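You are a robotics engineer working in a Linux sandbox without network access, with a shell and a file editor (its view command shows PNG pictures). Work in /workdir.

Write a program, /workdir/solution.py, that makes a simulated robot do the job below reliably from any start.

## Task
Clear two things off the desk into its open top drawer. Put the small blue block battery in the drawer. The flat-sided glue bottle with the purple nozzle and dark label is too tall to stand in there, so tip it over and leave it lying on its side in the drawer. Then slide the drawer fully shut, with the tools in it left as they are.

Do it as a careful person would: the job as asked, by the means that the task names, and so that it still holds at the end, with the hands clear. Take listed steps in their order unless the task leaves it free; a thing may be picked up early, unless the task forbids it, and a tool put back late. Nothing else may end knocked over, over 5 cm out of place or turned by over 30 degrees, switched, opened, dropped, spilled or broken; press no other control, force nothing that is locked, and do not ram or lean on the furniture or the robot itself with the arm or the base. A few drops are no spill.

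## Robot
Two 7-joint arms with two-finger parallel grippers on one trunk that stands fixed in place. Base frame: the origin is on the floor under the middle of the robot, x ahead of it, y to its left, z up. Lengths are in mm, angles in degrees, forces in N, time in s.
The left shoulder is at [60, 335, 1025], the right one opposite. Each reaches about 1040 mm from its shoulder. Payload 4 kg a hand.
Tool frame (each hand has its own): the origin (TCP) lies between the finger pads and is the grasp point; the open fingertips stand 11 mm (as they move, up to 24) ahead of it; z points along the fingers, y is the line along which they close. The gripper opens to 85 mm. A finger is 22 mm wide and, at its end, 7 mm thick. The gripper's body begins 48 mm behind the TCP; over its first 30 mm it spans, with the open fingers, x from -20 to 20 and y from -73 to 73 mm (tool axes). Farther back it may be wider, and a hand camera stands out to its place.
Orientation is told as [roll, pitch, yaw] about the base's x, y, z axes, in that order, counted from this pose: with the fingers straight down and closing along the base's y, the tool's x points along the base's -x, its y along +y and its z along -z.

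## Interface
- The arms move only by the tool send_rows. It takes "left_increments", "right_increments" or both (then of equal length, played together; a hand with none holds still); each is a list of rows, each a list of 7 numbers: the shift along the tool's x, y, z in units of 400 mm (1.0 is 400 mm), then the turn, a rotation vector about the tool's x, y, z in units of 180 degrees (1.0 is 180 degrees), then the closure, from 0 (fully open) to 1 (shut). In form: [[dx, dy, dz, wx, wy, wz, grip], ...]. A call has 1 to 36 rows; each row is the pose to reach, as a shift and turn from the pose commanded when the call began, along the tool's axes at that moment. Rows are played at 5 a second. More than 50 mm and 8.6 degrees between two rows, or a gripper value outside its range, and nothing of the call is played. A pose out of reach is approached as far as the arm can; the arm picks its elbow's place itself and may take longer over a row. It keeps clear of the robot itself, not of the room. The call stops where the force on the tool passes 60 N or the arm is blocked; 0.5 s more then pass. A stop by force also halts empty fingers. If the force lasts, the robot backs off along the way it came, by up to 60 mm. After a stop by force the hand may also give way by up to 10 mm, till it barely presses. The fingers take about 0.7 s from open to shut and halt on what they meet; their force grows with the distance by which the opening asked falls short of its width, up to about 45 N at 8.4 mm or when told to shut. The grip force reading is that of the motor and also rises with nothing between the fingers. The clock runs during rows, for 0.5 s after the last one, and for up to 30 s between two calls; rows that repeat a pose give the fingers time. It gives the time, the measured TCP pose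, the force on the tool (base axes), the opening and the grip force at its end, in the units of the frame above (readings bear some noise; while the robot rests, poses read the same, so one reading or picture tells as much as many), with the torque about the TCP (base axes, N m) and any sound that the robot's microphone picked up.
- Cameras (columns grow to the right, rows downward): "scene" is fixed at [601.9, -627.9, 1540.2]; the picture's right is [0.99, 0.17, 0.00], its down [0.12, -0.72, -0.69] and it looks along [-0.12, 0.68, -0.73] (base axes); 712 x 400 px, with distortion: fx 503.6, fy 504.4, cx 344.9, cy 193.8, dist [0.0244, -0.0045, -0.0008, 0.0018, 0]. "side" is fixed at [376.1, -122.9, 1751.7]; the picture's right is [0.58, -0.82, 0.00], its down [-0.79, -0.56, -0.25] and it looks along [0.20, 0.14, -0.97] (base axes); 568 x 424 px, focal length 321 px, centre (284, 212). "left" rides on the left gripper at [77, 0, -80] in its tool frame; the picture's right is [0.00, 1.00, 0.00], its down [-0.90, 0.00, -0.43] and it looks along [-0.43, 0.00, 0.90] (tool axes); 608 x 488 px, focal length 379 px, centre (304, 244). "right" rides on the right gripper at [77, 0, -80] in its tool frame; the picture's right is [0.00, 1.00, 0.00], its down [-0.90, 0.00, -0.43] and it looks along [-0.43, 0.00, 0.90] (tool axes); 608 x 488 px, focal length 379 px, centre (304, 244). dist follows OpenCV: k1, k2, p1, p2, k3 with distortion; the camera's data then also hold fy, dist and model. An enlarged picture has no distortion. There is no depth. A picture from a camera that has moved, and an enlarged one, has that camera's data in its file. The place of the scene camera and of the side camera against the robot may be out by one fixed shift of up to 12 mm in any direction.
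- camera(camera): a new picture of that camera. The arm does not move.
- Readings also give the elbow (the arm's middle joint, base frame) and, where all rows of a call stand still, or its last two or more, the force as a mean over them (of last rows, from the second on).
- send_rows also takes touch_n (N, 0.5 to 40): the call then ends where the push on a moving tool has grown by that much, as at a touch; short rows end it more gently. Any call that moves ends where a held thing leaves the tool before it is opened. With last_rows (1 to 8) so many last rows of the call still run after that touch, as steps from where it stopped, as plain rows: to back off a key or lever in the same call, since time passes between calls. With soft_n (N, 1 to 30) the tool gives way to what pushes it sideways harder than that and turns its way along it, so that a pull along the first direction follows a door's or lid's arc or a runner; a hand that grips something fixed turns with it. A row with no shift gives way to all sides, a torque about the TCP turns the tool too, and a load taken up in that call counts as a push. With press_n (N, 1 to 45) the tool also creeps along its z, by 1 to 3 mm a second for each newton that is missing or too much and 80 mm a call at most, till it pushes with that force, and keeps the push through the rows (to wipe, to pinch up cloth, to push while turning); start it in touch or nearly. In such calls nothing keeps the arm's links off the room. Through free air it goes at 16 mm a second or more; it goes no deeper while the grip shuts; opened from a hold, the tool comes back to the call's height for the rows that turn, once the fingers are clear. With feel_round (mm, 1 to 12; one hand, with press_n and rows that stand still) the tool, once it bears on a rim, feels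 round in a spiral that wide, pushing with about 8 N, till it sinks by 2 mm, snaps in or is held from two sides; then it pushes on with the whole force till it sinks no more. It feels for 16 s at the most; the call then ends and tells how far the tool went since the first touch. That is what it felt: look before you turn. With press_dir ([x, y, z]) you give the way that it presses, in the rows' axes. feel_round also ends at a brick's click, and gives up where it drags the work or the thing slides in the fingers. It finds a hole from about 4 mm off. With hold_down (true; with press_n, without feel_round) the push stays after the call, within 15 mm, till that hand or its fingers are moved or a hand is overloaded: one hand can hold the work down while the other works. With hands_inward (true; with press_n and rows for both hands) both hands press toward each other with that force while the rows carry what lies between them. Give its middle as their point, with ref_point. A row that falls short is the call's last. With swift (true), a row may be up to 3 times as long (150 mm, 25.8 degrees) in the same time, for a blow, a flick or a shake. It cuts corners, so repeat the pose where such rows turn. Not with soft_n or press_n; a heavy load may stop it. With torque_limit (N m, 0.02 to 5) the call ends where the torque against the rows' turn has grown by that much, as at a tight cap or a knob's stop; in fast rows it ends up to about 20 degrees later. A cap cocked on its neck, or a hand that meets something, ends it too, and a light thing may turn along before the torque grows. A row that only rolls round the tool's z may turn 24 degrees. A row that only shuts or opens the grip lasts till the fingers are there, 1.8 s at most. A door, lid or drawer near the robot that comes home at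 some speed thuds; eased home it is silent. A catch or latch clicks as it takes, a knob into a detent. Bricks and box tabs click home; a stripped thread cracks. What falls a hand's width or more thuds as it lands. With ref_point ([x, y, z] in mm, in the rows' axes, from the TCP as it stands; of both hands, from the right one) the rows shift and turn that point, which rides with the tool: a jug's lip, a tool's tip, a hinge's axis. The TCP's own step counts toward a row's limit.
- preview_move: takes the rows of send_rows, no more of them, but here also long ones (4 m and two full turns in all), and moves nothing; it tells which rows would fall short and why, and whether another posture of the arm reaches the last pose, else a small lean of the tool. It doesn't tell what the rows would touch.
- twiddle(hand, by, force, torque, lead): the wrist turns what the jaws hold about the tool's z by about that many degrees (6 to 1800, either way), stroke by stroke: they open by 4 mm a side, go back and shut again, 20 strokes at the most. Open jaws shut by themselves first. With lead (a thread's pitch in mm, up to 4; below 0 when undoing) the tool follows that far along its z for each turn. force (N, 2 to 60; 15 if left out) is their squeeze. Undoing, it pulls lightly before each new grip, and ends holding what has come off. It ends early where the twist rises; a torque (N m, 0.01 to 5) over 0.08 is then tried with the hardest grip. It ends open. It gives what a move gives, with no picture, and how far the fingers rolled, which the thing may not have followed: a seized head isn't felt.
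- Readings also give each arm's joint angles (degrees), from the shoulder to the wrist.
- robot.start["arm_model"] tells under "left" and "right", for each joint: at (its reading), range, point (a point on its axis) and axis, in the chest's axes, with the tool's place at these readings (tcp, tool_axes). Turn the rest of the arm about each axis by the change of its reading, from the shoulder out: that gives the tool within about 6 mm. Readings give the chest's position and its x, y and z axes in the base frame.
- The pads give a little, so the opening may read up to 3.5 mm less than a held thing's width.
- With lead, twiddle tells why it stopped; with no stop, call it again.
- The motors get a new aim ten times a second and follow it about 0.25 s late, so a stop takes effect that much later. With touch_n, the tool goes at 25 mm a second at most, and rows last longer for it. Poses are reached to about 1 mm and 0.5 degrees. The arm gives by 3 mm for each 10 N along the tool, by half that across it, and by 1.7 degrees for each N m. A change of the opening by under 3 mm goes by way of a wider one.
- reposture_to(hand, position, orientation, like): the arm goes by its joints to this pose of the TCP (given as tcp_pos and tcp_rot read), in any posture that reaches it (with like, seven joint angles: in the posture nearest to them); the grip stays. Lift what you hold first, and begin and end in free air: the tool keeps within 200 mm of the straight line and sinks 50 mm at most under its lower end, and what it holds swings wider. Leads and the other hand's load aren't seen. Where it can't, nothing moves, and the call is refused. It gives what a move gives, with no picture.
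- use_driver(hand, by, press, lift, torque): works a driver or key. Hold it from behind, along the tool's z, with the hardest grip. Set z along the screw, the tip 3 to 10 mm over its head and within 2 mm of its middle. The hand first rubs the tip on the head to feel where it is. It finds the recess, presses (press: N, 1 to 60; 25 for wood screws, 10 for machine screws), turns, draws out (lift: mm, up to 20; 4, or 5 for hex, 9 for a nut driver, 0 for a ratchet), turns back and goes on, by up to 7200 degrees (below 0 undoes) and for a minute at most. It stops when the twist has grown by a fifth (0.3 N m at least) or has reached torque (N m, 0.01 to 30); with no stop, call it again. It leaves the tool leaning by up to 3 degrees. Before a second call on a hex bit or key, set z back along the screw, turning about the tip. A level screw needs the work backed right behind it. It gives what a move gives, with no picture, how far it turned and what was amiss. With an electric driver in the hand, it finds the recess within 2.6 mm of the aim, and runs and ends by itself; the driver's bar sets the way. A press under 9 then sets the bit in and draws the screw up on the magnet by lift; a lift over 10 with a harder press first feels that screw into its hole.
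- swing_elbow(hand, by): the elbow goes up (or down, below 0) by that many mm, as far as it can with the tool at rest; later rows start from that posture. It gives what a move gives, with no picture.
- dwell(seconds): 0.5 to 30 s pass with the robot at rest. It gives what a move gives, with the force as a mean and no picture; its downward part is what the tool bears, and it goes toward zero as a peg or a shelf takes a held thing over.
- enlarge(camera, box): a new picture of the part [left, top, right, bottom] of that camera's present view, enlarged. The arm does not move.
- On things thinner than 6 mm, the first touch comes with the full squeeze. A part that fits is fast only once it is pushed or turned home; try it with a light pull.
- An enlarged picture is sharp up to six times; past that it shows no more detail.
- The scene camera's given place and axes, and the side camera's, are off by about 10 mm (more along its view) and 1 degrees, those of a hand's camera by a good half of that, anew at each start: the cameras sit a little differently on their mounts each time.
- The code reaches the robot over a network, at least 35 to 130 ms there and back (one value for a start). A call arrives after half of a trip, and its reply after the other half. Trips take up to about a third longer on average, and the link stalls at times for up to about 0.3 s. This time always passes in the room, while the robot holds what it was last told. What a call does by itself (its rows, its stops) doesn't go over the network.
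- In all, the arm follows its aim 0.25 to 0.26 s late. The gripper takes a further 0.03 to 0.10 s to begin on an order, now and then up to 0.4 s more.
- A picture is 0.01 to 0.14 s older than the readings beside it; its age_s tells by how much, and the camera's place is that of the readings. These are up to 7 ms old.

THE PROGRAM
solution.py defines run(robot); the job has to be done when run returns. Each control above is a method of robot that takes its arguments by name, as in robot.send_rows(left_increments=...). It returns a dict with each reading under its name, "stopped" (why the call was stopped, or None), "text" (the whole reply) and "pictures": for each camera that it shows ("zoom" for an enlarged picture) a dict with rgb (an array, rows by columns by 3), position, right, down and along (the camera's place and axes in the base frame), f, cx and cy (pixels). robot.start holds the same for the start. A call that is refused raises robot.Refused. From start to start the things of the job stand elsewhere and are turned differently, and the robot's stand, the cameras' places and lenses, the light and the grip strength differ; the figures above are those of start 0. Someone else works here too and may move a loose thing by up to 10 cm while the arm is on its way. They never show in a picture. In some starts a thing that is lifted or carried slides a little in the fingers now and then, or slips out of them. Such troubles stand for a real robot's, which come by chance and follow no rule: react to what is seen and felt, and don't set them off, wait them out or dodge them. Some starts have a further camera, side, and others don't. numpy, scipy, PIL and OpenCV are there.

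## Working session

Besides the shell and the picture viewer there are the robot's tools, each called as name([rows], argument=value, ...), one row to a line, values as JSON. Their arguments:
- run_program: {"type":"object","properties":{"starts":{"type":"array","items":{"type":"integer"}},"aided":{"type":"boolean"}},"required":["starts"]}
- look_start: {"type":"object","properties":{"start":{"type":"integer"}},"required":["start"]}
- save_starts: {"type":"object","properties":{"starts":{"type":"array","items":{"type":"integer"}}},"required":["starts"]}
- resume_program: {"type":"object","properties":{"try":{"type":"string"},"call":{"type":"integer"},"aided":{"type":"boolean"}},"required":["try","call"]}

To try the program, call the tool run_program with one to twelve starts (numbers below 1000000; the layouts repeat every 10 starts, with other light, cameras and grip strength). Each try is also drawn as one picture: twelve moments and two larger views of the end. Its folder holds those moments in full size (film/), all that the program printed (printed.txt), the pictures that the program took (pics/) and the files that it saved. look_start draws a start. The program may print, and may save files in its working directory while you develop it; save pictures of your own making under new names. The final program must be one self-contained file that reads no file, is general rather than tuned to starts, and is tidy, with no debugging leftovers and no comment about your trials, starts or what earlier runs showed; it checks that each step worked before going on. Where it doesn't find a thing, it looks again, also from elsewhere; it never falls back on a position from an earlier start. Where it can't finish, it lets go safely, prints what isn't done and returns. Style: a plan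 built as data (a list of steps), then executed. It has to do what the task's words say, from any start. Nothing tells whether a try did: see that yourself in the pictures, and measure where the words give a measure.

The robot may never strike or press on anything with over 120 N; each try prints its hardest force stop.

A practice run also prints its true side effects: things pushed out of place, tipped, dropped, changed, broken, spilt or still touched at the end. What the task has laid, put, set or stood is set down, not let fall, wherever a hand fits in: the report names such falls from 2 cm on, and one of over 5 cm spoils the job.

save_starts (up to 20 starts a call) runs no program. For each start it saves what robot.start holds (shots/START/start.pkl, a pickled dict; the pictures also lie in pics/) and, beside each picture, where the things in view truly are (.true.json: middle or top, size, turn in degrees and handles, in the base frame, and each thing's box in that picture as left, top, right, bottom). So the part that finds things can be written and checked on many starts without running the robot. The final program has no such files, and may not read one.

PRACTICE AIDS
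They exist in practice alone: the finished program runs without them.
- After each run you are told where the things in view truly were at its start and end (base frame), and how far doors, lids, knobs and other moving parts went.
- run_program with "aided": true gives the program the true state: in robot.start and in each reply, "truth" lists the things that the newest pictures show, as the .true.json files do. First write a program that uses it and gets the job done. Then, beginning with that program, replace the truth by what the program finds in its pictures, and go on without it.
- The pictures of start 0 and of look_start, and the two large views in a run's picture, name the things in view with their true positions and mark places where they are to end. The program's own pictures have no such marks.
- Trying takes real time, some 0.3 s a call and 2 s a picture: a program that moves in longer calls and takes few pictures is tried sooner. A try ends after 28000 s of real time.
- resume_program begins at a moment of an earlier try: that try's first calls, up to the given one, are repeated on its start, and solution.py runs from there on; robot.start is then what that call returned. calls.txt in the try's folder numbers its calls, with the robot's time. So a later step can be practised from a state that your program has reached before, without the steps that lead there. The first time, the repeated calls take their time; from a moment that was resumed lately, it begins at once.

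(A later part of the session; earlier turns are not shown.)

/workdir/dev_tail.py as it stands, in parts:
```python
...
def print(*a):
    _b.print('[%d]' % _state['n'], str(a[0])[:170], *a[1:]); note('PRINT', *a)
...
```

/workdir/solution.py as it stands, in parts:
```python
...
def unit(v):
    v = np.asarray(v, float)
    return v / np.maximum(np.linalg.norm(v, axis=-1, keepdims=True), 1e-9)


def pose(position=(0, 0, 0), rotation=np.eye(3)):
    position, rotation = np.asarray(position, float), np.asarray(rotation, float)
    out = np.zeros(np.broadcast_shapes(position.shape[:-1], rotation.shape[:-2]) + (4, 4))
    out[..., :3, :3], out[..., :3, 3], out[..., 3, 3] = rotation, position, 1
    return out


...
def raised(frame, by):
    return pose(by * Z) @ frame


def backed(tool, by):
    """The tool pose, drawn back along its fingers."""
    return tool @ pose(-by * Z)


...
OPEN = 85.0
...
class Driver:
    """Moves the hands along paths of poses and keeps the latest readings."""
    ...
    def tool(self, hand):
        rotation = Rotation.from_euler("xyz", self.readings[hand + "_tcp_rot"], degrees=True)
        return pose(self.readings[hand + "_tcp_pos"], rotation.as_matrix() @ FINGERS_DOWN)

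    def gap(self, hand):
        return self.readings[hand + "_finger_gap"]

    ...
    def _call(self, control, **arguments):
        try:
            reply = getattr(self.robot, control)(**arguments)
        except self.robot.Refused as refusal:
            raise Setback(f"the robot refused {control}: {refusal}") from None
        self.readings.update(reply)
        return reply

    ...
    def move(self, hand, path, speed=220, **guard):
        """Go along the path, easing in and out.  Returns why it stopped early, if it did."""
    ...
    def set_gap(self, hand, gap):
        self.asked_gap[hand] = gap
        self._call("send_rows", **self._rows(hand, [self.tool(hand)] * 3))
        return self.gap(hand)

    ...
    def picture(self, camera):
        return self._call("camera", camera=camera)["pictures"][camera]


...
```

```bash
cd /workdir; cat src/70_plan.py
```

```text
# ---------------------------------------------------------------------------------- planning

LEAST_ROOM, LEAST_SLACK = 4.0, 6.0         # to obstacles, and to the end of the arm's reach
CARRY_ROOM = 12.0
SPARE_TO_TAKE, SPARE_TO_LEAVE = 24.0, 12.0  # how much wider than the thing the fingers open
APPROACH = 110.0                           # the straight way along the fingers to a thing
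FLAT = 24.0                                # the height up to which a tool may be lain upon
HOVER = 35.0                               # the height from which a thing is lowered slowly
STANDOFF = 14.0                            # of the fingertips from the drawer's panel ...
STROKE_APPROACH = 80.0                     # ... and their straight way there
ROOMY = 42.0                               # the cost up to which a transfer counts as easy
LOW_LIFT, HIGH_LIFTS = 60.0, (100.0, 200.0)  # how far over the desk a thing may be carried
GATES = ((50, 100), (15, 120), (-10, 140), (40, 20), (40, -60))  # from over the desk to over the drawer


def opened(width, spare):
    return min(OPEN, width + spare)


def cost_of(margin, least):
    """Grows as a margin shrinks, and is infinite under the least that will do."""
    return np.where(margin >= least, 100 / np.maximum(margin, least), np.inf)


def room_over(level, obstacles, poses, balls):
    """The clearance from whatever stands higher than a surface at this level."""
    return clearance([obstacle for obstacle in obstacles if obstacle[2] > level + 1], poses, balls)


def stance_costs(arms, obstacles, level, frames, grasps, widths, spare, most=9000):
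    """For each hand, grasp and pose of a thing: the cost of the hand standing there."""
    costs = np.full((len(HANDS), len(grasps), len(frames)), np.inf)
    downward = grasps[:, :3, 2] @ frames[:, 2, :3].T < 0.01
    for width in np.unique(widths):
        balls = hand_balls(opened(width, spare))
        pairs = np.argwhere(downward & (widths == width)[:, None])
        grasp, frame = np.random.default_rng(0).permutation(pairs)[:3 * most].T
        tools = frames[frame] @ grasps[grasp]
        height = np.minimum(lowest(tools, balls), lowest(tools, hand_balls(width))) - level
        reach = np.array([cost_of(arms[hand].slack(tools), LEAST_SLACK) for hand in HANDS])
        keep = np.flatnonzero((height > 2.5) & np.isfinite(reach).any(0))[:most]
        room = room_over(level, obstacles, tools[keep], balls)
        costs[:, grasp[keep], frame[keep]] = reach[:, keep] + cost_of(room, LEAST_ROOM) + 15 / height[keep]
    return costs


def free_spots(thing, rests, surface, taken, spacing, yaw_step, least, most):
    """Poses in which the thing may rest on the surface clear of what is taken, and their costs."""
    rim = grid(*zip(np.subtract(surface.low, 6), np.add(surface.high, 6)), [0])
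    blocked = 1 - footprint(carried(surface.frame, rim))
    blocked.flat[map_cells(taken)] = 1
    distance = distance_map(blocked)
    spots = surface.points(spacing).reshape(-1, 3)
    spots = spots[distance.take(map_cells(spots)) > least + 8]
    frames, rooms = [], []
    for rest, yaw in itertools.product(rests, range(0, 360, yaw_step)):
        turned = pose(rotation=surface.frame[:3, :3]) @ yawed(yaw) @ rest
        room = distance.take(map_cells(spots[:, None] + carried(turned, thing.surface))).min(1, initial=FAR)
        best = np.argsort(-room, kind="stable")[:min(most, np.count_nonzero(room >= least))]
        frames.append(pose(spots[best]) @ turned)
        rooms.append(room[best])
    return np.concatenate(frames), cost_of(np.concatenate(rooms), least)


def filled(solid, margin):
    """Map points that cover the solid's footprint and a margin round it."""
    cells = np.argwhere(distance_map(footprint(solid)) <= margin)
    return np.c_[cells * CELL + MAP_LOW, np.zeros(len(cells))]


def taken_floor(room, thing):
    return np.vstack([room.drawer_clutter.taken] + [filled(solid, 0) for solid in room.thing_solids(thing)])


def drawer_spots(room, thing):
    """Places for the thing on the drawer's bare floor that leave room for what is to follow."""
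    floor, taken = room.drawer_floor, [taken_floor(room, thing)]
    fine, coarse = (4, 6, LEAST_ROOM, 40), (10, 30, 2 * LEAST_ROOM, 60)
    for later in room.things_after(thing):
        frames, costs = free_spots(later, later.stowed, floor, room.drawer_clutter.taken, *fine)
        taken += [filled(carried(frames[k], later.surface), 20) for k in np.argsort(costs)[:100:10]]
    search = coarse if room.things_after(thing) else fine
    return free_spots(thing, thing.stowed, floor, np.vstack(taken), *search)


def perches(room, thing):
    """Places in the drawer where the thing would lie across something flat, for want of bare floor."""
    floor = room.drawer_floor
    above = Surface(raised(floor.frame, FLAT), floor.low, floor.high)
    points = above.points(CELL).reshape(-1, 3)
    tall = points[clearance(room.obstacles(without=thing), pose(points + 3 * Z), np.zeros((1, 3))) == 0]
    frames, costs = free_spots(thing, thing.stowed, above, tall, 8, 15, LEAST_ROOM, 200)
    covering = np.isin(map_cells(carried(frames, thing.surface)), map_cells(taken_floor(room, thing)))
    return frames, costs + 60 * covering.mean(1)


def desk_spots(room, thing):
    """Places for the thing on the desk's front part, well away from the other thing."""
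    front = Surface(room.desk, (25, DESK_END + 30), (260, 560))
    taken = [room.desk_clutter.taken] + [filled(solid, 90) for solid in room.thing_solids(thing)]
    return free_spots(thing, thing.rests, front, np.vstack(taken), 25, 20, 12, 200)


def ways(first, last):
    """Lines of four points in the desk frame that stay over the desk and the drawer, best first.

    A stretch near the desk's edge counts as longer unless the drawer is there to catch what falls.
    """
    if first[0] < 0 < last[0]:
        return ways(last, first)[:, ::-1]
    gates = GATES if first[0] > 0 > last[0] else [(first + 2 * last) / 3]
    detours = grid((60, 110, 180, 260), range(0, 500, 90)) if first[0] > 0 else []
    lines = np.array([(first, via, gate, last) for gate in gates for via in [(first + gate) / 2, *detours]])
    x, y = np.linspace(lines[:, :-1], lines[:, 1:], 12).T
    brink = np.clip(1 - x / 120, 0, 1) ** 2 * np.clip((np.abs(y) - DRAWER_INSIDE) / 60 + 1, 0, 1)
    lengths = np.linalg.norm(np.diff(lines, axis=1), axis=2)
    return lines[np.argsort(np.sum(lengths * (1 + 8 * brink.mean(2).T), 1))]


def hinders(room, first, second, reach):
    """Whether a thing at the second pose stands within reach of the way from the first to the drawer."""
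    first, second = np.broadcast_arrays(first[..., :2, 3], second[..., :2, 3])
    way = np.linspace(first, (room.desk @ (*GATES[0], 0, 1))[:2], 30)
    return np.linalg.norm(way - second, axis=-1).min(0) < reach


@dataclass
class Transfer:
    """One way of holding a thing and setting it down."""
    hand: str
    grasp: np.ndarray        # the tool's pose in the thing's frame
    width: float
    goal: np.ndarray
    route: list              # tool poses from where it is lifted to right over its goal
    twist: float             # by how much the closing fingers turn it where it lies

    @property
    def end(self):
        return self.goal @ self.grasp

    def onward_path(self):
        """The way of the hand from lifting the thing to leaving it, in a few poses."""
        return [*self.route[::3], self.end, backed(self.end, APPROACH)]


class Planner:
    """Chooses hand, grasp, resting place and route for one thing, in the room as it is now."""

    def __init__(self, room, arms, thing, low=False, held=False, twist=0):
        self.room, self.arms, self.thing = room, arms, thing
        self.low, self.held, self.twist = low, held, twist
        self.start = twisted(thing.pose, twist)
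        self.obstacles = room.obstacles(without=thing)

    def stances(self, frames, grasps, widths, spare):
        level = self.room.surface_under(frames[0]).level if len(frames) else 0
        return stance_costs(self.arms, self.obstacles, level, frames, grasps, widths, spare)

    def open_ways(self, goal, lift):
        """The ways to the goal on whose middle line nothing stands in the way at this height."""
        desk = self.room.desk
        lines = ways(*carried(inverse(desk), np.array([self.start[:3, 3], goal[:3, 3]]))[:, :2])
        points = np.linspace(lines[:, :-1], lines[:, 1:], 8, endpoint=False, axis=2)
        points = points.reshape(len(lines), -1, 2)[:, 4:-6]
        points = carried(desk, np.insert(points, 2, lift + 20, axis=2))
        room = clearance(self.obstacles, pose(points), np.zeros((1, 3))).min(1)
        return lines[room >= min(FAR, lift + 20) - 1][:25]

    def route(self, hand, grasp, width, goal):
        """Tool poses that carry the thing low over the desk and the drawer, to right over its goal."""
        desk, arm, start = self.room.desk, self.arms[hand], self.start
        load = np.insert(carried(inverse(grasp), self.thing.surface), 3, 0, axis=1)
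        balls = np.vstack([hand_balls(width), load])
        over_goal = at_height(goal, max(start[2, 3], goal[2, 3] + HOVER))
        if self.held and np.less(apart(start, over_goal), (50, 30)).all():
            tools = densified([start @ grasp, over_goal @ grasp], 6, 4)
            if clearance(self.obstacles, tools[len(tools) // 2:], balls).min() > LEAST_ROOM:
                return [tools[-1]]
        level = desk[2, 3] + (0 if any(map(self.room.is_over_desk, (start, goal))) else DRAWER_RIM)
        steps = np.linspace(0, 3, 10)

        def along(way, share, lift):
            """The given share of the turn is done by the way's third point."""
            places = np.transpose([np.interp(steps, range(4), side) for side in way.T] + [0 * steps])
            turns = between(start, goal, np.interp(steps, (0, 2, 3), (0, share, 1)))[:, :3, :3]
            tools = pose(carried(desk, places), turns) @ grasp
            tools[:, 2, 3] += level + lift - lowest(tools, balls)
            return tools

        def suits_arm(tools):
            return self.held or arm.postures([start @ grasp, *tools, goal @ grasp])[0][0] > 5

        def is_clear(tools):
            return clearance(self.obstacles, tools, balls).min() > CARRY_ROOM

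        for lift in (self.thing.unseen_slide + 8, LOW_LIFT, *(() if self.low else HIGH_LIFTS)):
            lines = self.open_ways(goal, lift)
            shares = [s for s in (0.6, 0.85, 0.15) if len(lines) and suits_arm(along(lines[0], s, lift))]
            for way, share in itertools.product(lines, shares):
                tools = along(way, share, lift)
                if (arm.slack(tools).min() > LEAST_SLACK and is_clear(tools)
                        and is_clear(densified(tools, 12, 8)) and suits_arm(tools)):
                    return list(tools)
        return None

    def is_free(self, hand, frame, grasp, width, spare, top):
        """Whether the open hand can come and go at the thing, and the shut hand pass up to the top."""
        tool, level = frame @ grasp, self.room.surface_under(frame).level
        coming, rising = densified([tool, backed(tool, APPROACH)]), densified([tool, top])
        room = min(room_over(level, self.obstacles, coming, hand_balls(opened(width, spare))).min(),
                   room_over(level, self.obstacles, rising, hand_balls(width)).min())
        slack = self.arms[hand].slack(np.concatenate([coming, rising])).min()
        return room >= LEAST_ROOM and slack > LEAST_SLACK

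    def _transfers(self, costs, grasps, widths, goals):
        """The transfers that prove free all along, cheapest first; costs go by hand, grasp and goal."""
        start, tried = self.start, set()
        costs = costs + apart(start, goals)[1] / 60
        for index in np.argsort(costs, axis=None)[:np.isfinite(costs).sum()]:
            side, k, spot = np.unravel_index(index, costs.shape)
            hand, grasp, width, goal = HANDS[side], grasps[k], widths[k], goals[spot]
            kind = side, k, *np.round(2 * goal[:3, :3].ravel()), *np.round(goal[:2, 3] / 40)
            if kind in tried:
                continue
            tried.add(kind)
            if len(tried) > 60:
                return
            ends = [backed(start @ grasp, APPROACH), start @ grasp, goal @ grasp]
            if not self.held and self.arms[hand].postures(ends)[0][0] <= 8:
                continue
            route = self.route(hand, grasp, width, goal)
            if (route and self.is_free(hand, goal, grasp, width, SPARE_TO_LEAVE, route[-1])
                    and (self.held or self.is_free(hand, start, grasp, width, SPARE_TO_TAKE, route[0]))):
                yield Transfer(hand, grasp, width, goal, route, self.twist)

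    def _takings(self):
        """The grasps by which the thing can be taken where it is: (costs, grasps, widths)."""
        thing = self.thing
        costs = self.stances(self.start[None], thing.grasps, thing.widths, SPARE_TO_TAKE)
        usable = np.isfinite(costs).any((0, 2))
        return (costs + thing.drawbacks[:, None])[:, usable], thing.grasps[usable], thing.widths[usable]

    def into_drawer(self, dearest=np.inf, spots=drawer_spots):
        """Transfers straight into the drawer."""
        taking, grasps, widths = self._takings()
        goals, goal_costs = spots(self.room, self.thing)
        costs = taking + self.stances(goals, grasps, widths, SPARE_TO_LEAVE) + goal_costs
        yield from self._transfers(np.where(costs < dearest, costs, np.inf), grasps, widths, goals)

    def aside(self, dearest=np.inf):
        """Transfers to places on the desk from which the thing is easily taken to the drawer."""
        thing = self.thing
        taking, grasps, widths = self._takings()
        if not len(grasps):
            return
        goals, goal_costs = drawer_spots(self.room, thing)
        onward = self.stances(goals, thing.grasps, thing.widths, SPARE_TO_LEAVE) + goal_costs
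        onward = onward.min(2, initial=np.inf) + thing.drawbacks
        best = np.argsort(onward.min(0))[:12]
        spots, spot_costs = desk_spots(self.room, thing)
        if self.low and all(self.room.is_over_desk(each.pose) for each in self.room.things):
            first, second = (spots if each is thing else each.pose for each in self.room.things)
            clear = ~hinders(self.room, first, second, 140)
            spots, spot_costs = spots[clear], spot_costs[clear]
        again = self.stances(spots, thing.grasps[best], thing.widths[best], SPARE_TO_TAKE)
        onward = (again + onward[:, best, None]).min((0, 1))
        spots, spot_costs = spots[onward < dearest], (spot_costs + onward)[onward < dearest]
        spot_costs += apart(self.start, spots)[0] / 200
        costs = taking + self.stances(spots, grasps, widths, SPARE_TO_LEAVE) + spot_costs
        yield from self._transfers(costs, grasps, widths, spots)

    def deliveries(self, hand, grasp, width, goal):
        """Ways to set down what the hand holds: at the goal, or else near it on the same surface."""
        spots = desk_spots if self.room.is_over_desk(goal) else drawer_spots
        for goals, goal_costs in ((goal[None], 0), spots(self.room, self.thing)):
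            costs = self.stances(goals, grasp[None], np.array([width]), SPARE_TO_LEAVE) + goal_costs
            costs[1 - HANDS.index(hand)] = np.inf
            yield from self._transfers(costs + apart(goal, goals)[0] / 30, grasp[None], [width], goals)


def prospects(room, arms, thing):
    """What may bring the thing nearer to its place, safest first: (the thing to move, its transfers).

    A low and roomy way into the drawer is worth setting the thing or its neighbour down elsewhere first.
    """
    planner, others = partial(Planner, room, arms), room.things_after(thing)
    if room.is_inside_drawer(thing):
        yield thing, planner(thing).into_drawer()
        return
    yield thing, planner(thing, low=True).into_drawer(ROOMY)
    for other in others:
        if not other.set_aside and hinders(room, thing.pose, other.pose, 125):
            yield other, planner(other, low=True).aside()
    if thing.set_aside < 2:
        yield thing, planner(thing, low=True).aside(ROOMY - 5)
    yield thing, planner(thing).into_drawer()
    for moved in (thing, *others):
        if moved.set_aside < 3 and hinders(room, thing.pose, moved.pose, 250):
            yield moved, planner(moved).aside()
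    for twist in (15, -15):
        yield thing, planner(thing, twist=twist).aside()
    yield thing, planner(thing).into_drawer(spots=perches)


def panel_contacts(pulling):
    """Poses, in the drawer's frame, in which shut fingertips bear on its panel from behind or in front."""
    if pulling:
        options = [((PANEL[1][0], y, PANEL[1][2] - 16), (0, lean, -1))
                   for y, lean in grid((0, -60, 60, -110, 110), (0, -0.3, 0.3))]
    else:
        options = [((0, y, z), (np.sin(pitch), lean * np.sin(pitch), -np.cos(pitch)))
                   for y, z, pitch, lean in grid((0, -80, 80, -160, 160), (-55, -150),
                                                 np.radians([12, 30, 45, 60]), (0, -0.4, 0.4))]
    contacts = np.array([backed(facing(point, way, side * X), tip_reach(0))
                         for (point, way), side in itertools.product(options, (-1, 1))])
    balls = hand_balls(0.0)
    tips = carried(contacts, balls[balls[:, 2] > 20, :3])[..., 0]
    contacts[:, 0, 3] += PANEL[1][0] - tips.min(1) if pulling else -tips.max(1)
    return contacts


def strokes(room, arms, opening):
    """Ways to move the drawer toward this opening, best first: (hand, contact pose, how far it gets)."""
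    balls, pulling = hand_balls(0.0), opening > 0
    contacts = panel_contacts(pulling)
    entries = room.drawer @ pose(STANDOFF * (X if pulling else -X)) @ contacts
    entering = np.array([backed(entries, by) for by in (0, 25, 50, STROKE_APPROACH)])
    roomy = clearance(room.obstacles(), entering, balls).min(0) > 8
    contacts, hovers = contacts[roomy], entering[-1, roomy]
    openings = np.linspace(room.opening, opening, int(abs(opening - room.opening) / 25) + 2)
    tools = room.drawer_at(openings)[:, None] @ contacts
    free = np.minimum(clearance(prisms(desk_solids(room.desk) + room.thing_solids()), tools, balls), 30)
    found = []
    for hand, arm in arms.items():
        slack = np.minimum(arm.slack(tools), arm.slack(hovers))
        margin = np.minimum.accumulate(np.minimum(free, slack / 3))
        for contact, hover, margins, path in zip(contacts, hovers, margin.T, tools.swapaxes(0, 1)):
            last = np.count_nonzero(margins > 12) - 1
            if last > 0:
                crossing = -arm.side * path[last, 1, 3] / 400
                askew = abs(contact[1, 3]) / 40 + 10 * abs(contact[1, 2])
                undone = abs(opening - openings[last]) / (2 if pulling else 12)
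                cost = undone + askew + crossing - margins[last] / 4
                found.append((cost, hand, contact, openings[last], [hover, path[0], path[last]]))
    for _, hand, contact, reached, path in sorted(found, key=lambda item: item[0]):
        if arms[hand].postures([at_height(path[0], DESK_HEIGHT + HIGH), *path])[0][0] > 20:
            yield hand, contact, reached
```

```bash
cd /workdir; cat src/40_models.py; cat mont.py | head -30; python - <<'E'
from PIL import Image
import glob
fs=sorted(glob.glob('runs/029_start410/pics/*.png'))
ims=[Image.open(f).convert('RGB') for f in fs]
W,H=ims[0].size
m=Image.new('RGB',(W*3,H*2))
for i,im in enumerate(ims): m.paste(im,((i%3)*W,(i//3)*H))
m.save('viz/m029.png')
E
```

```text
# ------------------------------------------------------------------------------------ models

# The desk, in the desk frame; the drawer, in a frame that lies on the face of its front panel.
DESK_HEIGHT, DESK_THICKNESS, DESK_END = 750.0, 25.0, -230.0
DESK_WORK_DEPTH, DESK_WORK_WIDTH = 420.0, 760.0
PANEL_SHUT, FULL_TRAVEL = 40.0, 380.0
PANEL = ((0, -208, -183), (18, 208, -31))
HANDLE = ((-41, -86, -97), (0, 86, -83))
DRAWER_INSIDE, DRAWER_OUTSIDE, DRAWER_FRONT, DRAWER_BACK = 168.0, 180.0, 30.0, 400.0
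DRAWER_RIM, DRAWER_FLOOR = -58.0, -156.0


def desk_edge_outline():
    edges = box_edges((0, -200, -DESK_THICKNESS), (700, 700, 0), 15)
    return Outline((edges[edges[:, 0, 0] == 0], WARM))


def drawer_outline():
    panel = box_edges(*PANEL, 12)
    panel = panel[(panel[:, 0, 2] > -110) | (panel[:, 0, 0] == 0)]
    walls = box_edges((40, -DRAWER_OUTSIDE, -168), (220, DRAWER_OUTSIDE, DRAWER_RIM - 3), 12)
    return Outline((panel, WARM), (walls[walls[:, 1, 0] > 0], ANY))


def lofted(sections, angles):
    """Rings of points round z, from rows of (z, half width, half thickness, squareness)."""
    z, a, b, power = np.array(sections, float).T[..., None]
    cos, sin = np.cos(np.radians(angles)), np.sin(np.radians(angles))
    radius = (np.abs(cos) ** power + np.abs(sin) ** power) ** (-1 / power)
    return np.stack([a * radius * cos, b * radius * sin, z + 0 * cos], -1)


def ring_edges(rings, rims=slice(None)):
    """Edge pieces of the surface through the rings, in the form that box_edges gives."""
    around, upward = np.roll(rings, -1, 1) - rings, np.diff(rings, axis=0)
    faces = unit(np.cross(around[:-1] + around[1:], upward + np.roll(upward, -1, 1)))
    capped = np.concatenate([faces[:1] * 0 - Z, faces, faces[:1] * 0 + Z])
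    sides = np.stack([rings[:-1] + upward / 2, upward, faces, np.roll(faces, 1, 1)], 2)
    rounds = np.stack([rings + around / 2, around, capped[:-1], capped[1:]], 2)
    return np.concatenate([sides, rounds[rims]]).reshape(-1, 4, 3)


def marking_edges(line):
    """Edge pieces along a line on an oval body; what it marks lies to its left."""
    piece = np.diff(line, axis=0)
    middle = line[:-1] + piece / 2
    return np.stack([middle, piece, unit(middle * (0.4, 1, 0)), 0 * middle], 1)


def label_edges(rings):
    """Edge pieces round a label that covers these (open) rings."""
    return marking_edges(np.concatenate([rings[0, :-1], rings[:-1, -1], rings[-1, :0:-1], rings[::-1, 0]]))


def grasps_round(closing_axis, approaches, points, depths):
    """Tool poses in a thing's frame, from both sides and with the camera either way round."""
    return np.array([side @ facing(point - depth * unit(way), way, np.cross(closing_axis, way) * sign)
                     for way, point, depth, sign, side in itertools.product(
                         approaches, np.array(points, float), depths, (1, -1), yawed([0, 180]))])


@dataclass(eq=False)
class Thing:
    """A loose thing; its z runs from foot to top."""
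    name: str
    outline: Outline
    surface: np.ndarray      # points on its surface
    colour: int              # the channel in which it stands out ...
    core: np.ndarray         # ... at these points
    tinted: tuple            # convex parts of that colour, by which it is watched in the hand
    unseen_slide: float      # how far it may slide down in the fingers unnoticed
    sides: tuple             # turns about its z that keep its shape but change its looks
    rests: tuple             # poses in which it rests on the plane z = 0
    stowed: tuple            # those of them to give it in the drawer
    grasps: np.ndarray       # tool poses in its frame, and for each of them ...
    widths: np.ndarray       # ... what lies between the pads
    drawbacks: np.ndarray    # ... and how much speaks against it
    pose: np.ndarray = None
    located: bool = False    # whether a look has borne out the pose since it was last disturbed
    fell: bool = False       # whether it came to its place by slipping from the hand
    set_aside: int = 0       # how often it was set down on the desk
    false_alarms: int = 0    # how often it seemed to have been moved and hadn't


def pitched(way, angles):
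    """The level direction, tipped downward by each of the angles."""
    angles = np.radians(angles)[:, None]
    return np.cos(angles) * way - np.sin(angles) * Z


def low_grasps(closing_axis, up, height):
    """Grasps at many slants on a block that lies this high, with the fingertips just off the ground."""
    sideways, grasps = np.abs(np.cross(closing_axis, up)), []
    for slant in np.radians(np.arange(-60, 61, 15)):
        tip = (4 + 11 * abs(np.sin(slant)) - height / 2) * up + 10 * np.sin(slant) * sideways
        way = np.sin(slant) * sideways - np.cos(slant) * up
        grasps.append(grasps_round(closing_axis, [way], [tip], [tip_reach(21)]))
    return np.concatenate(grasps)


def block_battery():
    half = np.array([13, 8.75, 22.5])
    rests = pose(22.5 * Z), pose(8.75 * Z) @ turn(90 * X), pose(13 * Z) @ turn(90 * Y)
    sets = [(grasps_round(closing, pitched(way, range(0, 91, 15)), [(0, 0, 0)], (11, 15)), closing)
            for closing, way in ((Y, X), (X, Y))]
    sets += [(low_grasps(closing, up, 2 * half @ up), closing)
             for closing, up in ((Y, X), (X, Y), (Z, X), (Z, Y))]
    grasps = np.concatenate([grasps for grasps, _ in sets])
    widths = np.concatenate([np.full(len(grasps), 2 * half @ closing) for grasps, closing in sets])
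    drawbacks = 0.7 * (np.linalg.norm(grasps[:, :3, 3], axis=1) - 11) + 0.01 * (widths - 17.5) ** 2
    return Thing("battery", Outline((box_edges(0.4 - half, half - 0.4, 4), BLUE)),
                 box_edges(-half, half, 9)[:, 0], BLUE, grid((-9, 0, 9), (-6, 0, 6), (-18, 0, 18)),
                 (), 40.0, (0,), rests, (*rests, rests[0] @ turn(180 * X)), grasps, widths, drawbacks)


def glue_bottle():
    def oval(heights):
        return [(z, 33, 21, 2.7) for z in heights]

    body = lofted([(-59.5, 30.5, 18.5, 2.7), *oval(np.linspace(-56, 33, 10)), (42, 30.3, 20.2, 2.6),
                   (50, 24.8, 17.3, 2.4), (60, 17.5, 14.5, 2.2), (69, 12.8, 12.5, 2)], range(0, 360, 12))
    cap = lofted([(z, 14.1, 14.1, 2) for z in (72, 77, 83, 88)], range(0, 360, 15))
    nozzle = lofted([(91 + 6 * k, *[6.6 - 0.8 * k] * 2, 2) for k in range(5)], range(0, 360, 30))
    front = lofted(oval(np.linspace(-47, 28, 10)), np.linspace(207.5, 332.5, 11))
    back = lofted(oval(np.linspace(-42.3, 17, 8)), np.linspace(36.5, 143.5, 9))
    outline = Outline((ring_edges(body, slice(-1)), ANY), (ring_edges(cap, slice(1, None)), PURPLE),
                      (marking_edges(np.vstack([cap[0], cap[0, :1]])), PURPLE),
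                      (ring_edges(nozzle, slice(1, None)), PURPLE),
                      (label_edges(front), DARK), (label_edges(back), DARK))
    surface = np.vstack([*body[[0, 1, 3, 5, 7, 9, 10, 12, 13], ::2], *cap[::3, ::2], *nozzle[2::2, ::2]])
    upright, flat = pose(60 * Z), pose(21 * Z) @ turn(-90 * X)
    wide = np.concatenate([
        grasps_round(X, pitched(Y, [-30, -15, 0, 8, 15, 22, 30]), [(0, 0, z) for z in (-12, -2, 8)], (4,)),
        grasps_round(X, pitched(Y, [-45, -60]), [(0, 0, -25)], (6,)),
        grasps_round(X, pitched(Y, [45]), [(0, 0, 12)], (14,))])
    narrow = grasps_round(Y, pitched(X, [15, 30]), [(0, 0, 0), (0, 0, 15)], (9,))
    grasps, widths = np.concatenate([wide, narrow]), np.repeat([66.0, 42.0], [len(wide), len(narrow)])
    height, camera_down = grasps[:, 2, 3], grasps[:, 2, 0] < 0
    drawbacks = 0.15 * np.abs(height + 6) + 0.3 * np.maximum(height - 10, 0) + 4.0 * camera_down
    lying = flat, flat @ yawed(180)
    return Thing("glue bottle", outline, surface, PURPLE, grid((-7, 0, 7), (-7, 0, 7), (77, 85, 93)),
                 (np.vstack([cap[0], cap[-1], nozzle[0]]), np.vstack(nozzle[::4])), 12.0, (0, 180),
                 (upright, *lying), lying, grasps, widths, drawbacks)
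import pickle,sys,numpy as np,cv2
def mont(starts,out):
    rows=[]
    for s in starts:
        d=pickle.load(open(f'shots/{s}/start.pkl','rb'))
        ims=[]
        for c in ['scene','left','right','side']:
            if c in d['pictures']:
                im=d['pictures'][c]['rgb'][:,:,::-1]
                im=cv2.resize(im,(int(im.shape[1]*360/im.shape[0]),360))
            else: im=np.zeros((360,480,3),np.uint8)
            ims.append(im)
        r=np.hstack(ims); r=np.pad(r,((0,0),(0,max(0,2100-r.shape[1])),(0,0)))[:,:2100].copy()
        cv2.putText(r,str(s),(5,25),0,1,(0,255,255),2); rows.append(r)
    cv2.imwrite(out,np.vstack(rows))
if __name__=='__main__':
    mont([0,1,2,3],'viz/m0.png');mont([4,5,6,7],'viz/m1.png');mont([8,9,16,17],'viz/m2.png')
```

View /workdir/viz/m029.png

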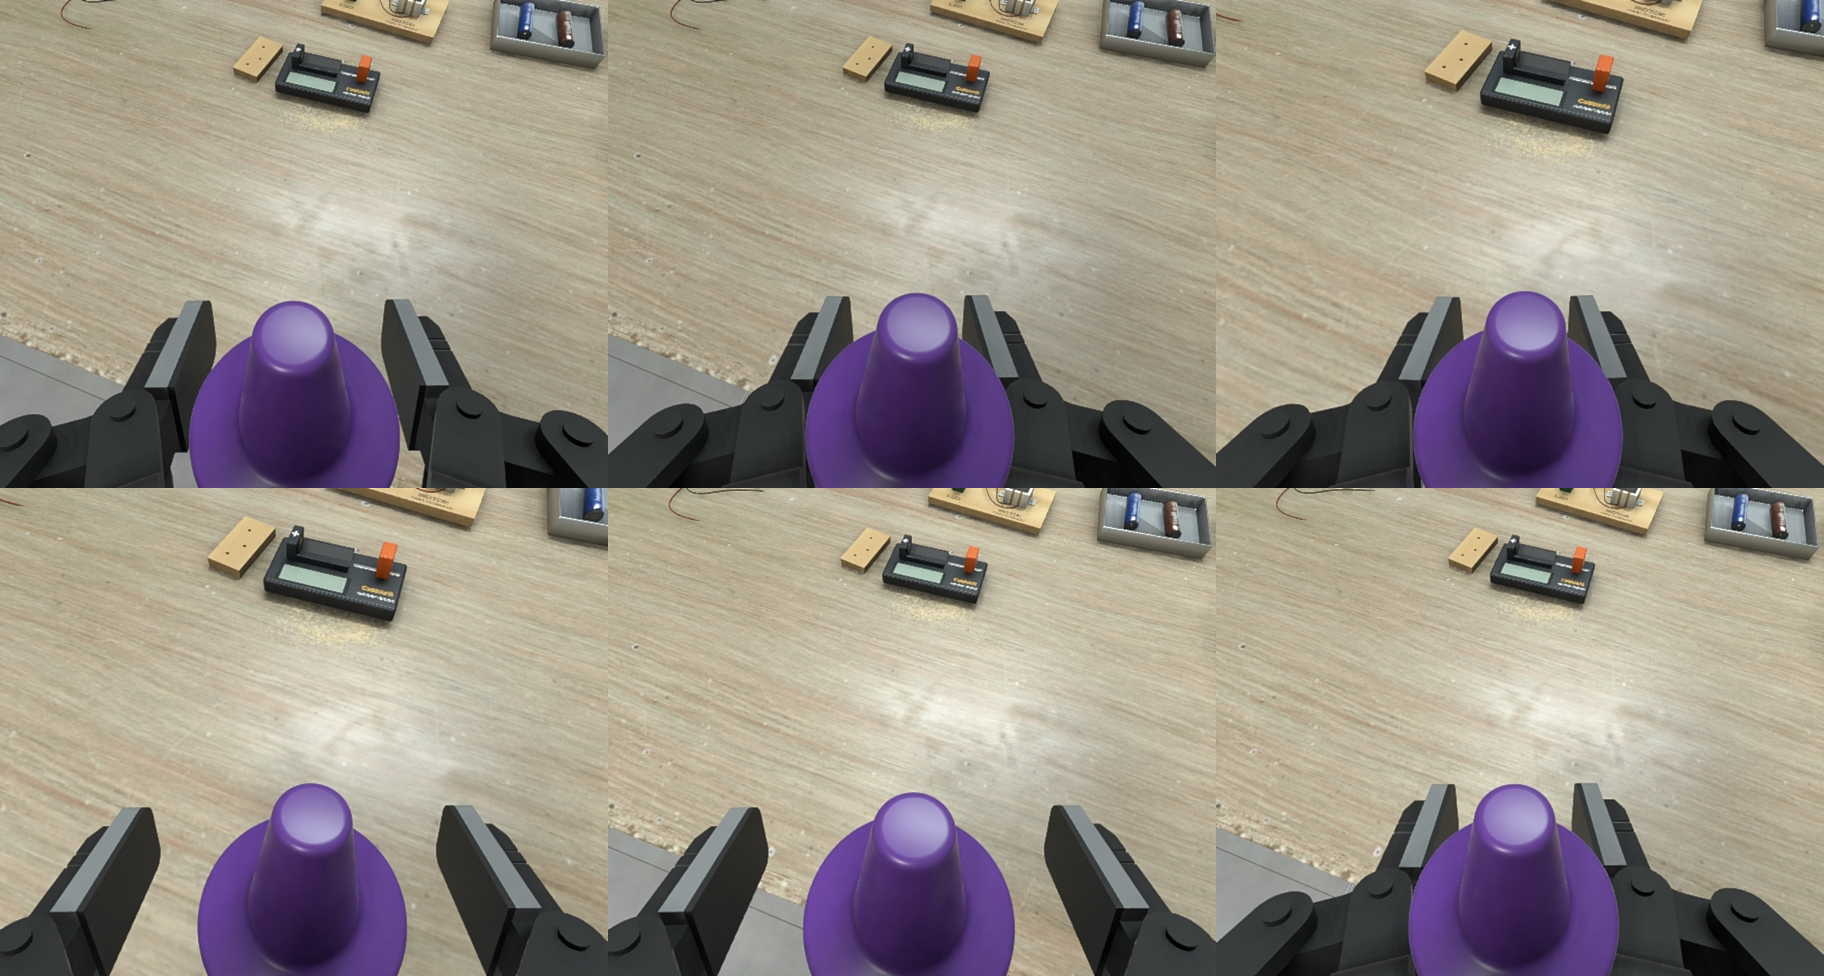

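```bash
cd /workdir; python - <<'E'
from PIL import Image
im=Image.open('runs/029_start410/film/08_338s.png'); print(im.size)
im=Image.open('runs/029_start410/film.png'); print(im.size)
E
tail -22 runs/029_start410/calls.txt | cut -c1-200
```

```text
(640, 400)
(1280, 1000)
116 309.7 s send_rows
117 309.8 s camera
118 315.3 s send_rows
119 316.5 s send_rows
120 318.0 s send_rows
121 319.2 s send_rows
122 320.8 s send_rows
123 322.0 s send_rows
124 321.9 s send_rows
125 323.4 s send_rows
126 326.0 s send_rows
127 326.1 s camera
128 327.6 s send_rows
129 327.7 s camera
130 333.6 s send_rows
131 333.7 s camera
132 335.3 s send_rows
133 335.4 s camera
134 338.1 s send_rows
135 338.2 s camera
136 340.1 s send_rows
137 340.2 s camera
```

View /workdir/runs/029_start410/film.png

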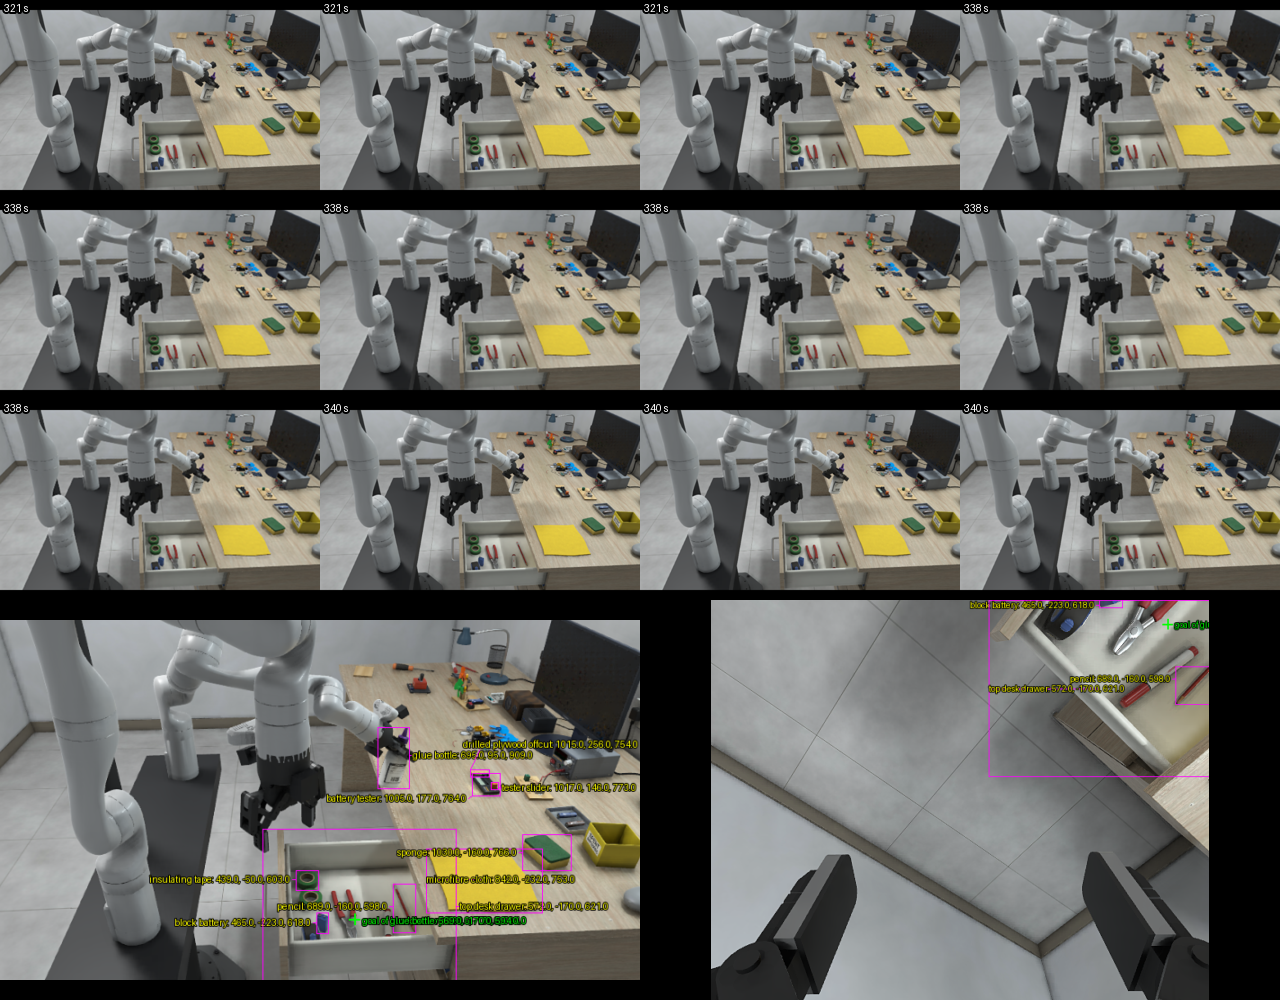

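```bash
cd /workdir; python - <<'E'
from PIL import Image
fs=['runs/029_start410/film/00_321s.png','runs/029_start410/film/05_338s.png','runs/029_start410/film/11_340s.png']
m=Image.new('RGB',(1800,720))
for i,f in enumerate(fs):
    im=Image.open(f).convert('RGB').crop((340,90,460,234)).resize((600,720),Image.LANCZOS)
    m.paste(im,(i*600,0))
m.save('viz/z029.png')
E
grep -n "" runs/027_start410/printed.txt | head -20; ls runs/027_start410/pics | tail -30
```

```text
1:lay the glue bottle in the drawer: the glue bottle is nowhere to be seen
2:lay the glue bottle in the drawer: the glue bottle is nowhere to be seen
3:lay the glue bottle in the drawer: the glue bottle is nowhere to be seen
4:lay the glue bottle in the drawer: the glue bottle is nowhere to be seen
5:lay the glue bottle in the drawer: the glue bottle is nowhere to be seen
6:lay the glue bottle in the drawer: the glue bottle is nowhere to be seen
7:Not done: lay the glue bottle in the drawer; slide the drawer shut
330_left.json
330_left.png
336_right.json
336_right.png
339_right.json
339_right.png
343_right.json
343_right.png
346_right.json
346_right.png
351_left.json
351_left.png
354_left.json
354_left.png
357_left.json
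357_left.png
360_left.json
360_left.png
363_left.json
363_left.png
370_left.json
370_left.png
376_right.json
376_right.png
379_right.json
379_right.png
382_right.json
382_right.png
385_right.json
385_right.png
```

View /workdir/viz/z029.png

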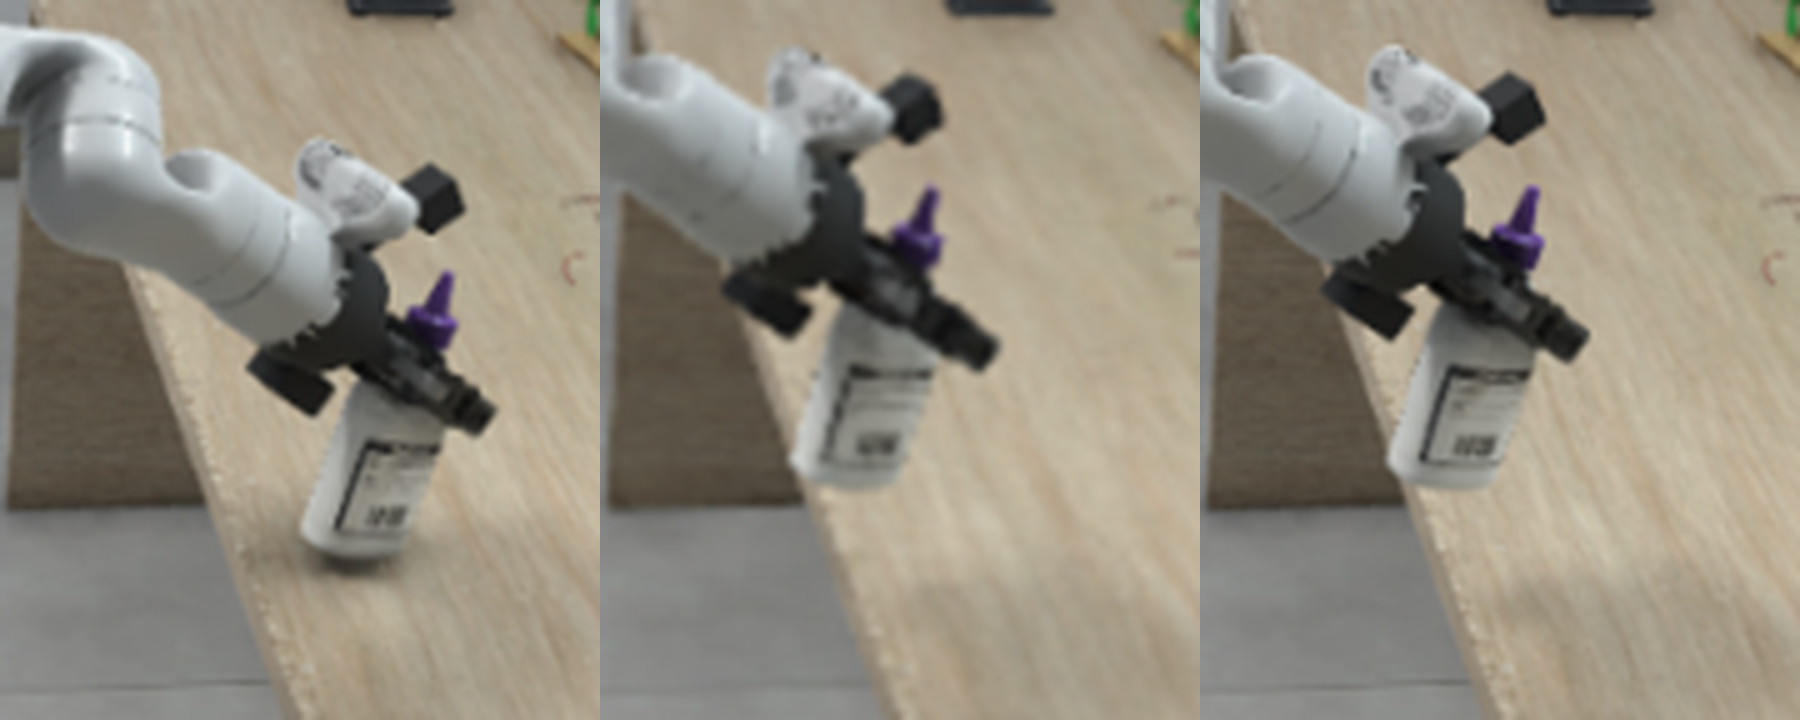

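```bash
cd /workdir; cat > dev_resume.py <<'E'

def run(robot):
    d = Driver.__new__(Driver); d.robot = robot; d.readings = dict(robot.start); d.asked_gap = {'left': 30.0, 'right': 85.0}
    h = 'left'
    def tell(s): print(s, np.round(d.tool(h)[:3, 3]), np.round(d.tool(h)[:3, 2], 2), 'gap', d.gap(h), 'F', d.readings[h + '_wrist_force'])
    tell('begin')
    d.set_gap(h, OPEN); tell('open')
    here = d.tool(h)
    back = -unit(here[:3, 2] * (1, 1, 0))
    for s in (20, 40, 60, 90):
        print(d.move(h, [pose(s * back) @ here], 40)); tell('level %d' % s); d.picture(h)
    print(d.move(h, [backed(d.tool(h), 60)], 80)); tell('away'); d.picture(h)
    d.set_gap(h, 0.0); tell('shut'); d.picture(h)
E
cat src/[0-9]*.py dev_resume.py > solution.py
```

```text
(no output)
```

resume_program(try="027_start410", call=124)

```text
start 410: the program ran to its end; ended at 336 s after 13 calls; force stops 0; side effects: glue bottle is still touched; picture: runs/030_start410/film.png
truly, at the start (base frame, mm): block battery middle [701.0, 167.0, 774.0], turned -126.0 degrees; top desk drawer floor top [640.0, -170.0, 594.0], turned -90.0 degrees; glue bottle middle [861.0, 250.0, 837.0], turned 162.0 degrees; top desk drawer middle [643.0, -170.0, 621.0], slid to 300.0 (shut 0.0, open 380.0)
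truly, at the end (base frame, mm): block battery middle [465.0, -223.0, 618.0], turned 150.0 degrees; top desk drawer floor top [569.0, -170.0, 594.0], turned -90.0 degrees; glue bottle middle [646.0, 81.0, 877.0], turned -162.0 degrees; top desk drawer middle [572.0, -170.0, 621.0], slid to 371.3 (shut 0.0, open 380.0); tester slider middle [1017.0, 146.0, 773.0], slid to -0.0 (shut 0.0, open 14.0); battery tester middle [1005.0, 177.0, 764.0], turned -87.0 degrees; pencil middle [689.0, -160.0, 598.0], turned -85.0 degrees; microfibre cloth middle [842.0, -232.0, 753.0]; insulating tape middle [439.0, -50.0, 603.0], turned -90.0 degrees; drilled plywood offcut middle [1015.0, 256.0, 754.0], turned -8.0 degrees; pliers middle [526.0, -182.0, 602.0], turned -86.0 degrees; insulating tape middle [444.0, -125.0, 603.0], turned -50.0 degrees; marker pen middle [629.0, -245.0, 603.0], turned -100.0 degrees
truly, parts that move: top desk drawer slides from 0 (shut) to 380 (open) mm: 300 at the start, 300 to 371.3 on the way, 371.3 at the end; tester slider slides from 0 (shut) to 14 (open) mm: -0 at the start, -0 to -0 on the way, -0 at the end
begin [801. 133. 849.] [ 0.73  0.26 -0.63] gap 40.2 F [0.1, 0.7, -2.0]
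open [802. 133. 848.] [ 0.74  0.26 -0.63] gap 85.1 F [1.2, -0.1, -1.8]
None
level 20 [782. 127. 848.] [ 0.74  0.26 -0.63] gap 85.1 F [0.1, -0.7, -2.9]
None
level 40 [764. 119. 849.] [ 0.74  0.26 -0.63] gap 85.1 F [-0.3, 0.6, -1.7]
None
level 60 [745. 114. 848.] [ 0.74  0.26 -0.63] gap 85.1 F [-1.1, 1.2, -2.5]
None
level 90 [717. 105. 848.] [ 0.74  0.26 -0.63] gap 85.1 F [0.0, 0.7, -1.6]
None
away [671.  89. 885.] [ 0.74  0.26 -0.63] gap 85.1 F [0.2, -0.4, -2.0]
shut [672.  90. 885.] [ 0.74  0.26 -0.62] gap 40.1 F [-0.4, -0.5, -0.1]
```

```bash
cd /workdir; cat > dev_resume.py <<'E'

def run(robot):
    d = Driver.__new__(Driver); d.robot = robot; d.readings = dict(robot.start); d.asked_gap = {'left': 30.0, 'right': 85.0}
    h = 'left'
    def tell(s):
        d._call('dwell', seconds=0.6)
        print(s, np.round(d.tool(h)[:3, 3]), 'gap', d.gap(h), 'F', d.readings[h + '_wrist_force'])
    tell('begin')
    d.set_gap(h, OPEN); tell('open')
    print(d.move(h, [raised(d.tool(h), -25)], 12, touch_n=4)); tell('down')
    here = d.tool(h)
    back = -unit(here[:3, 2] * (1, 1, 0))
    for s in (20, 40, 60):
        print(d.move(h, [pose(s * back) @ here], 30)); tell('level %d' % s); d.picture(h)
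    print(d.move(h, [backed(d.tool(h), 60)], 80)); tell('away'); d.picture(h)
    d.set_gap(h, 0.0); tell('shut')
E
cat src/[0-9]*.py dev_resume.py > solution.py
```

```text
(no output)
```

resume_program(try="027_start410", call=124)

```text
start 410: the program ran to its end; ended at 345 s after 19 calls; force stops 0; side effects: glue bottle is still touched; picture: runs/031_start410/film.png
truly, at the start (base frame, mm): block battery middle [701.0, 167.0, 774.0], turned -126.0 degrees; top desk drawer floor top [640.0, -170.0, 594.0], turned -90.0 degrees; glue bottle middle [861.0, 250.0, 837.0], turned 162.0 degrees; top desk drawer middle [643.0, -170.0, 621.0], slid to 300.0 (shut 0.0, open 380.0)
truly, at the end (base frame, mm): block battery middle [465.0, -223.0, 618.0], turned 150.0 degrees; top desk drawer floor top [569.0, -170.0, 594.0], turned -90.0 degrees; glue bottle middle [675.0, 88.0, 877.0], turned -161.0 degrees; top desk drawer middle [572.0, -170.0, 621.0], slid to 371.3 (shut 0.0, open 380.0); tester slider middle [1017.0, 146.0, 773.0], slid to -0.0 (shut 0.0, open 14.0); battery tester middle [1005.0, 177.0, 764.0], turned -87.0 degrees; drilled plywood offcut middle [1015.0, 256.0, 754.0], turned -8.0 degrees; pencil middle [689.0, -160.0, 598.0], turned -85.0 degrees; microfibre cloth middle [842.0, -232.0, 753.0]; insulating tape middle [439.0, -50.0, 603.0], turned -90.0 degrees; pliers middle [526.0, -182.0, 602.0], turned -86.0 degrees; sponge middle [1030.0, -160.0, 766.0]; insulating tape middle [444.0, -125.0, 603.0], turned -50.0 degrees; marker pen middle [629.0, -245.0, 603.0], turned -100.0 degrees
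truly, parts that move: top desk drawer slides from 0 (shut) to 380 (open) mm: 300 at the start, 300 to 371.3 on the way, 371.3 at the end; tester slider slides from 0 (shut) to 14 (open) mm: -0 at the start, -0 to -0 on the way, -0 at the end
begin [801. 133. 849.] gap 40.2 F [-0.1, 0.4, -3.4]
open [802. 133. 848.] gap 85.0 F [-0.2, -0.4, -2.1]
stopped in row 5 (left hand): the force on the tool changed by as much as was asked; the commanded pose now lies on the row's line, as far along as the tool got
down [802. 133. 846.] gap 85.0 F [-0.2, 0.2, -0.7]
None
level 20 [783. 126. 846.] gap 85.0 F [-0.6, -0.3, -2.0]
None
level 40 [764. 120. 847.] gap 85.0 F [0.4, 0.2, -1.5]
None
level 60 [744. 113. 846.] gap 85.0 F [-0.3, 0.5, -0.6]
None
away [699.  98. 883.] gap 85.0 F [-1.0, 0.3, -2.8]
shut [700.  97. 883.] gap 40.9 F [-0.2, 0.6, 0.3]
```

```bash
cd /workdir; python - <<'E'
from PIL import Image
import glob
fs=sorted(glob.glob('runs/031_start410/pics/*.png'))
ims=[Image.open(f).convert('RGB').resize((400,321)) for f in fs]
ff=sorted(glob.glob('runs/031_start410/film/*.png')); print(ff)
m=Image.new('RGB',(1600,321+480))
for i,im in enumerate(ims[:4]): m.paste(im,(i*400,0))
for i,f in enumerate([ff[0],ff[4],ff[8],ff[11]]):
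    m.paste(Image.open(f).convert('RGB').crop((340,90,460,234)).resize((400,480),Image.LANCZOS),(i*400,321))
m.save('viz/m031.png')
E
```

```text
['runs/031_start410/film/00_321s.png', 'runs/031_start410/film/01_321s.png', 'runs/031_start410/film/02_321s.png', 'runs/031_start410/film/03_338s.png', 'runs/031_start410/film/04_338s.png', 'runs/031_start410/film/05_338s.png', 'runs/031_start410/film/06_338s.png', 'runs/031_start410/film/07_338s.png', 'runs/031_start410/film/08_338s.png', 'runs/031_start410/film/09_345s.png', 'runs/031_start410/film/10_345s.png', 'runs/031_start410/film/11_345s.png']
```

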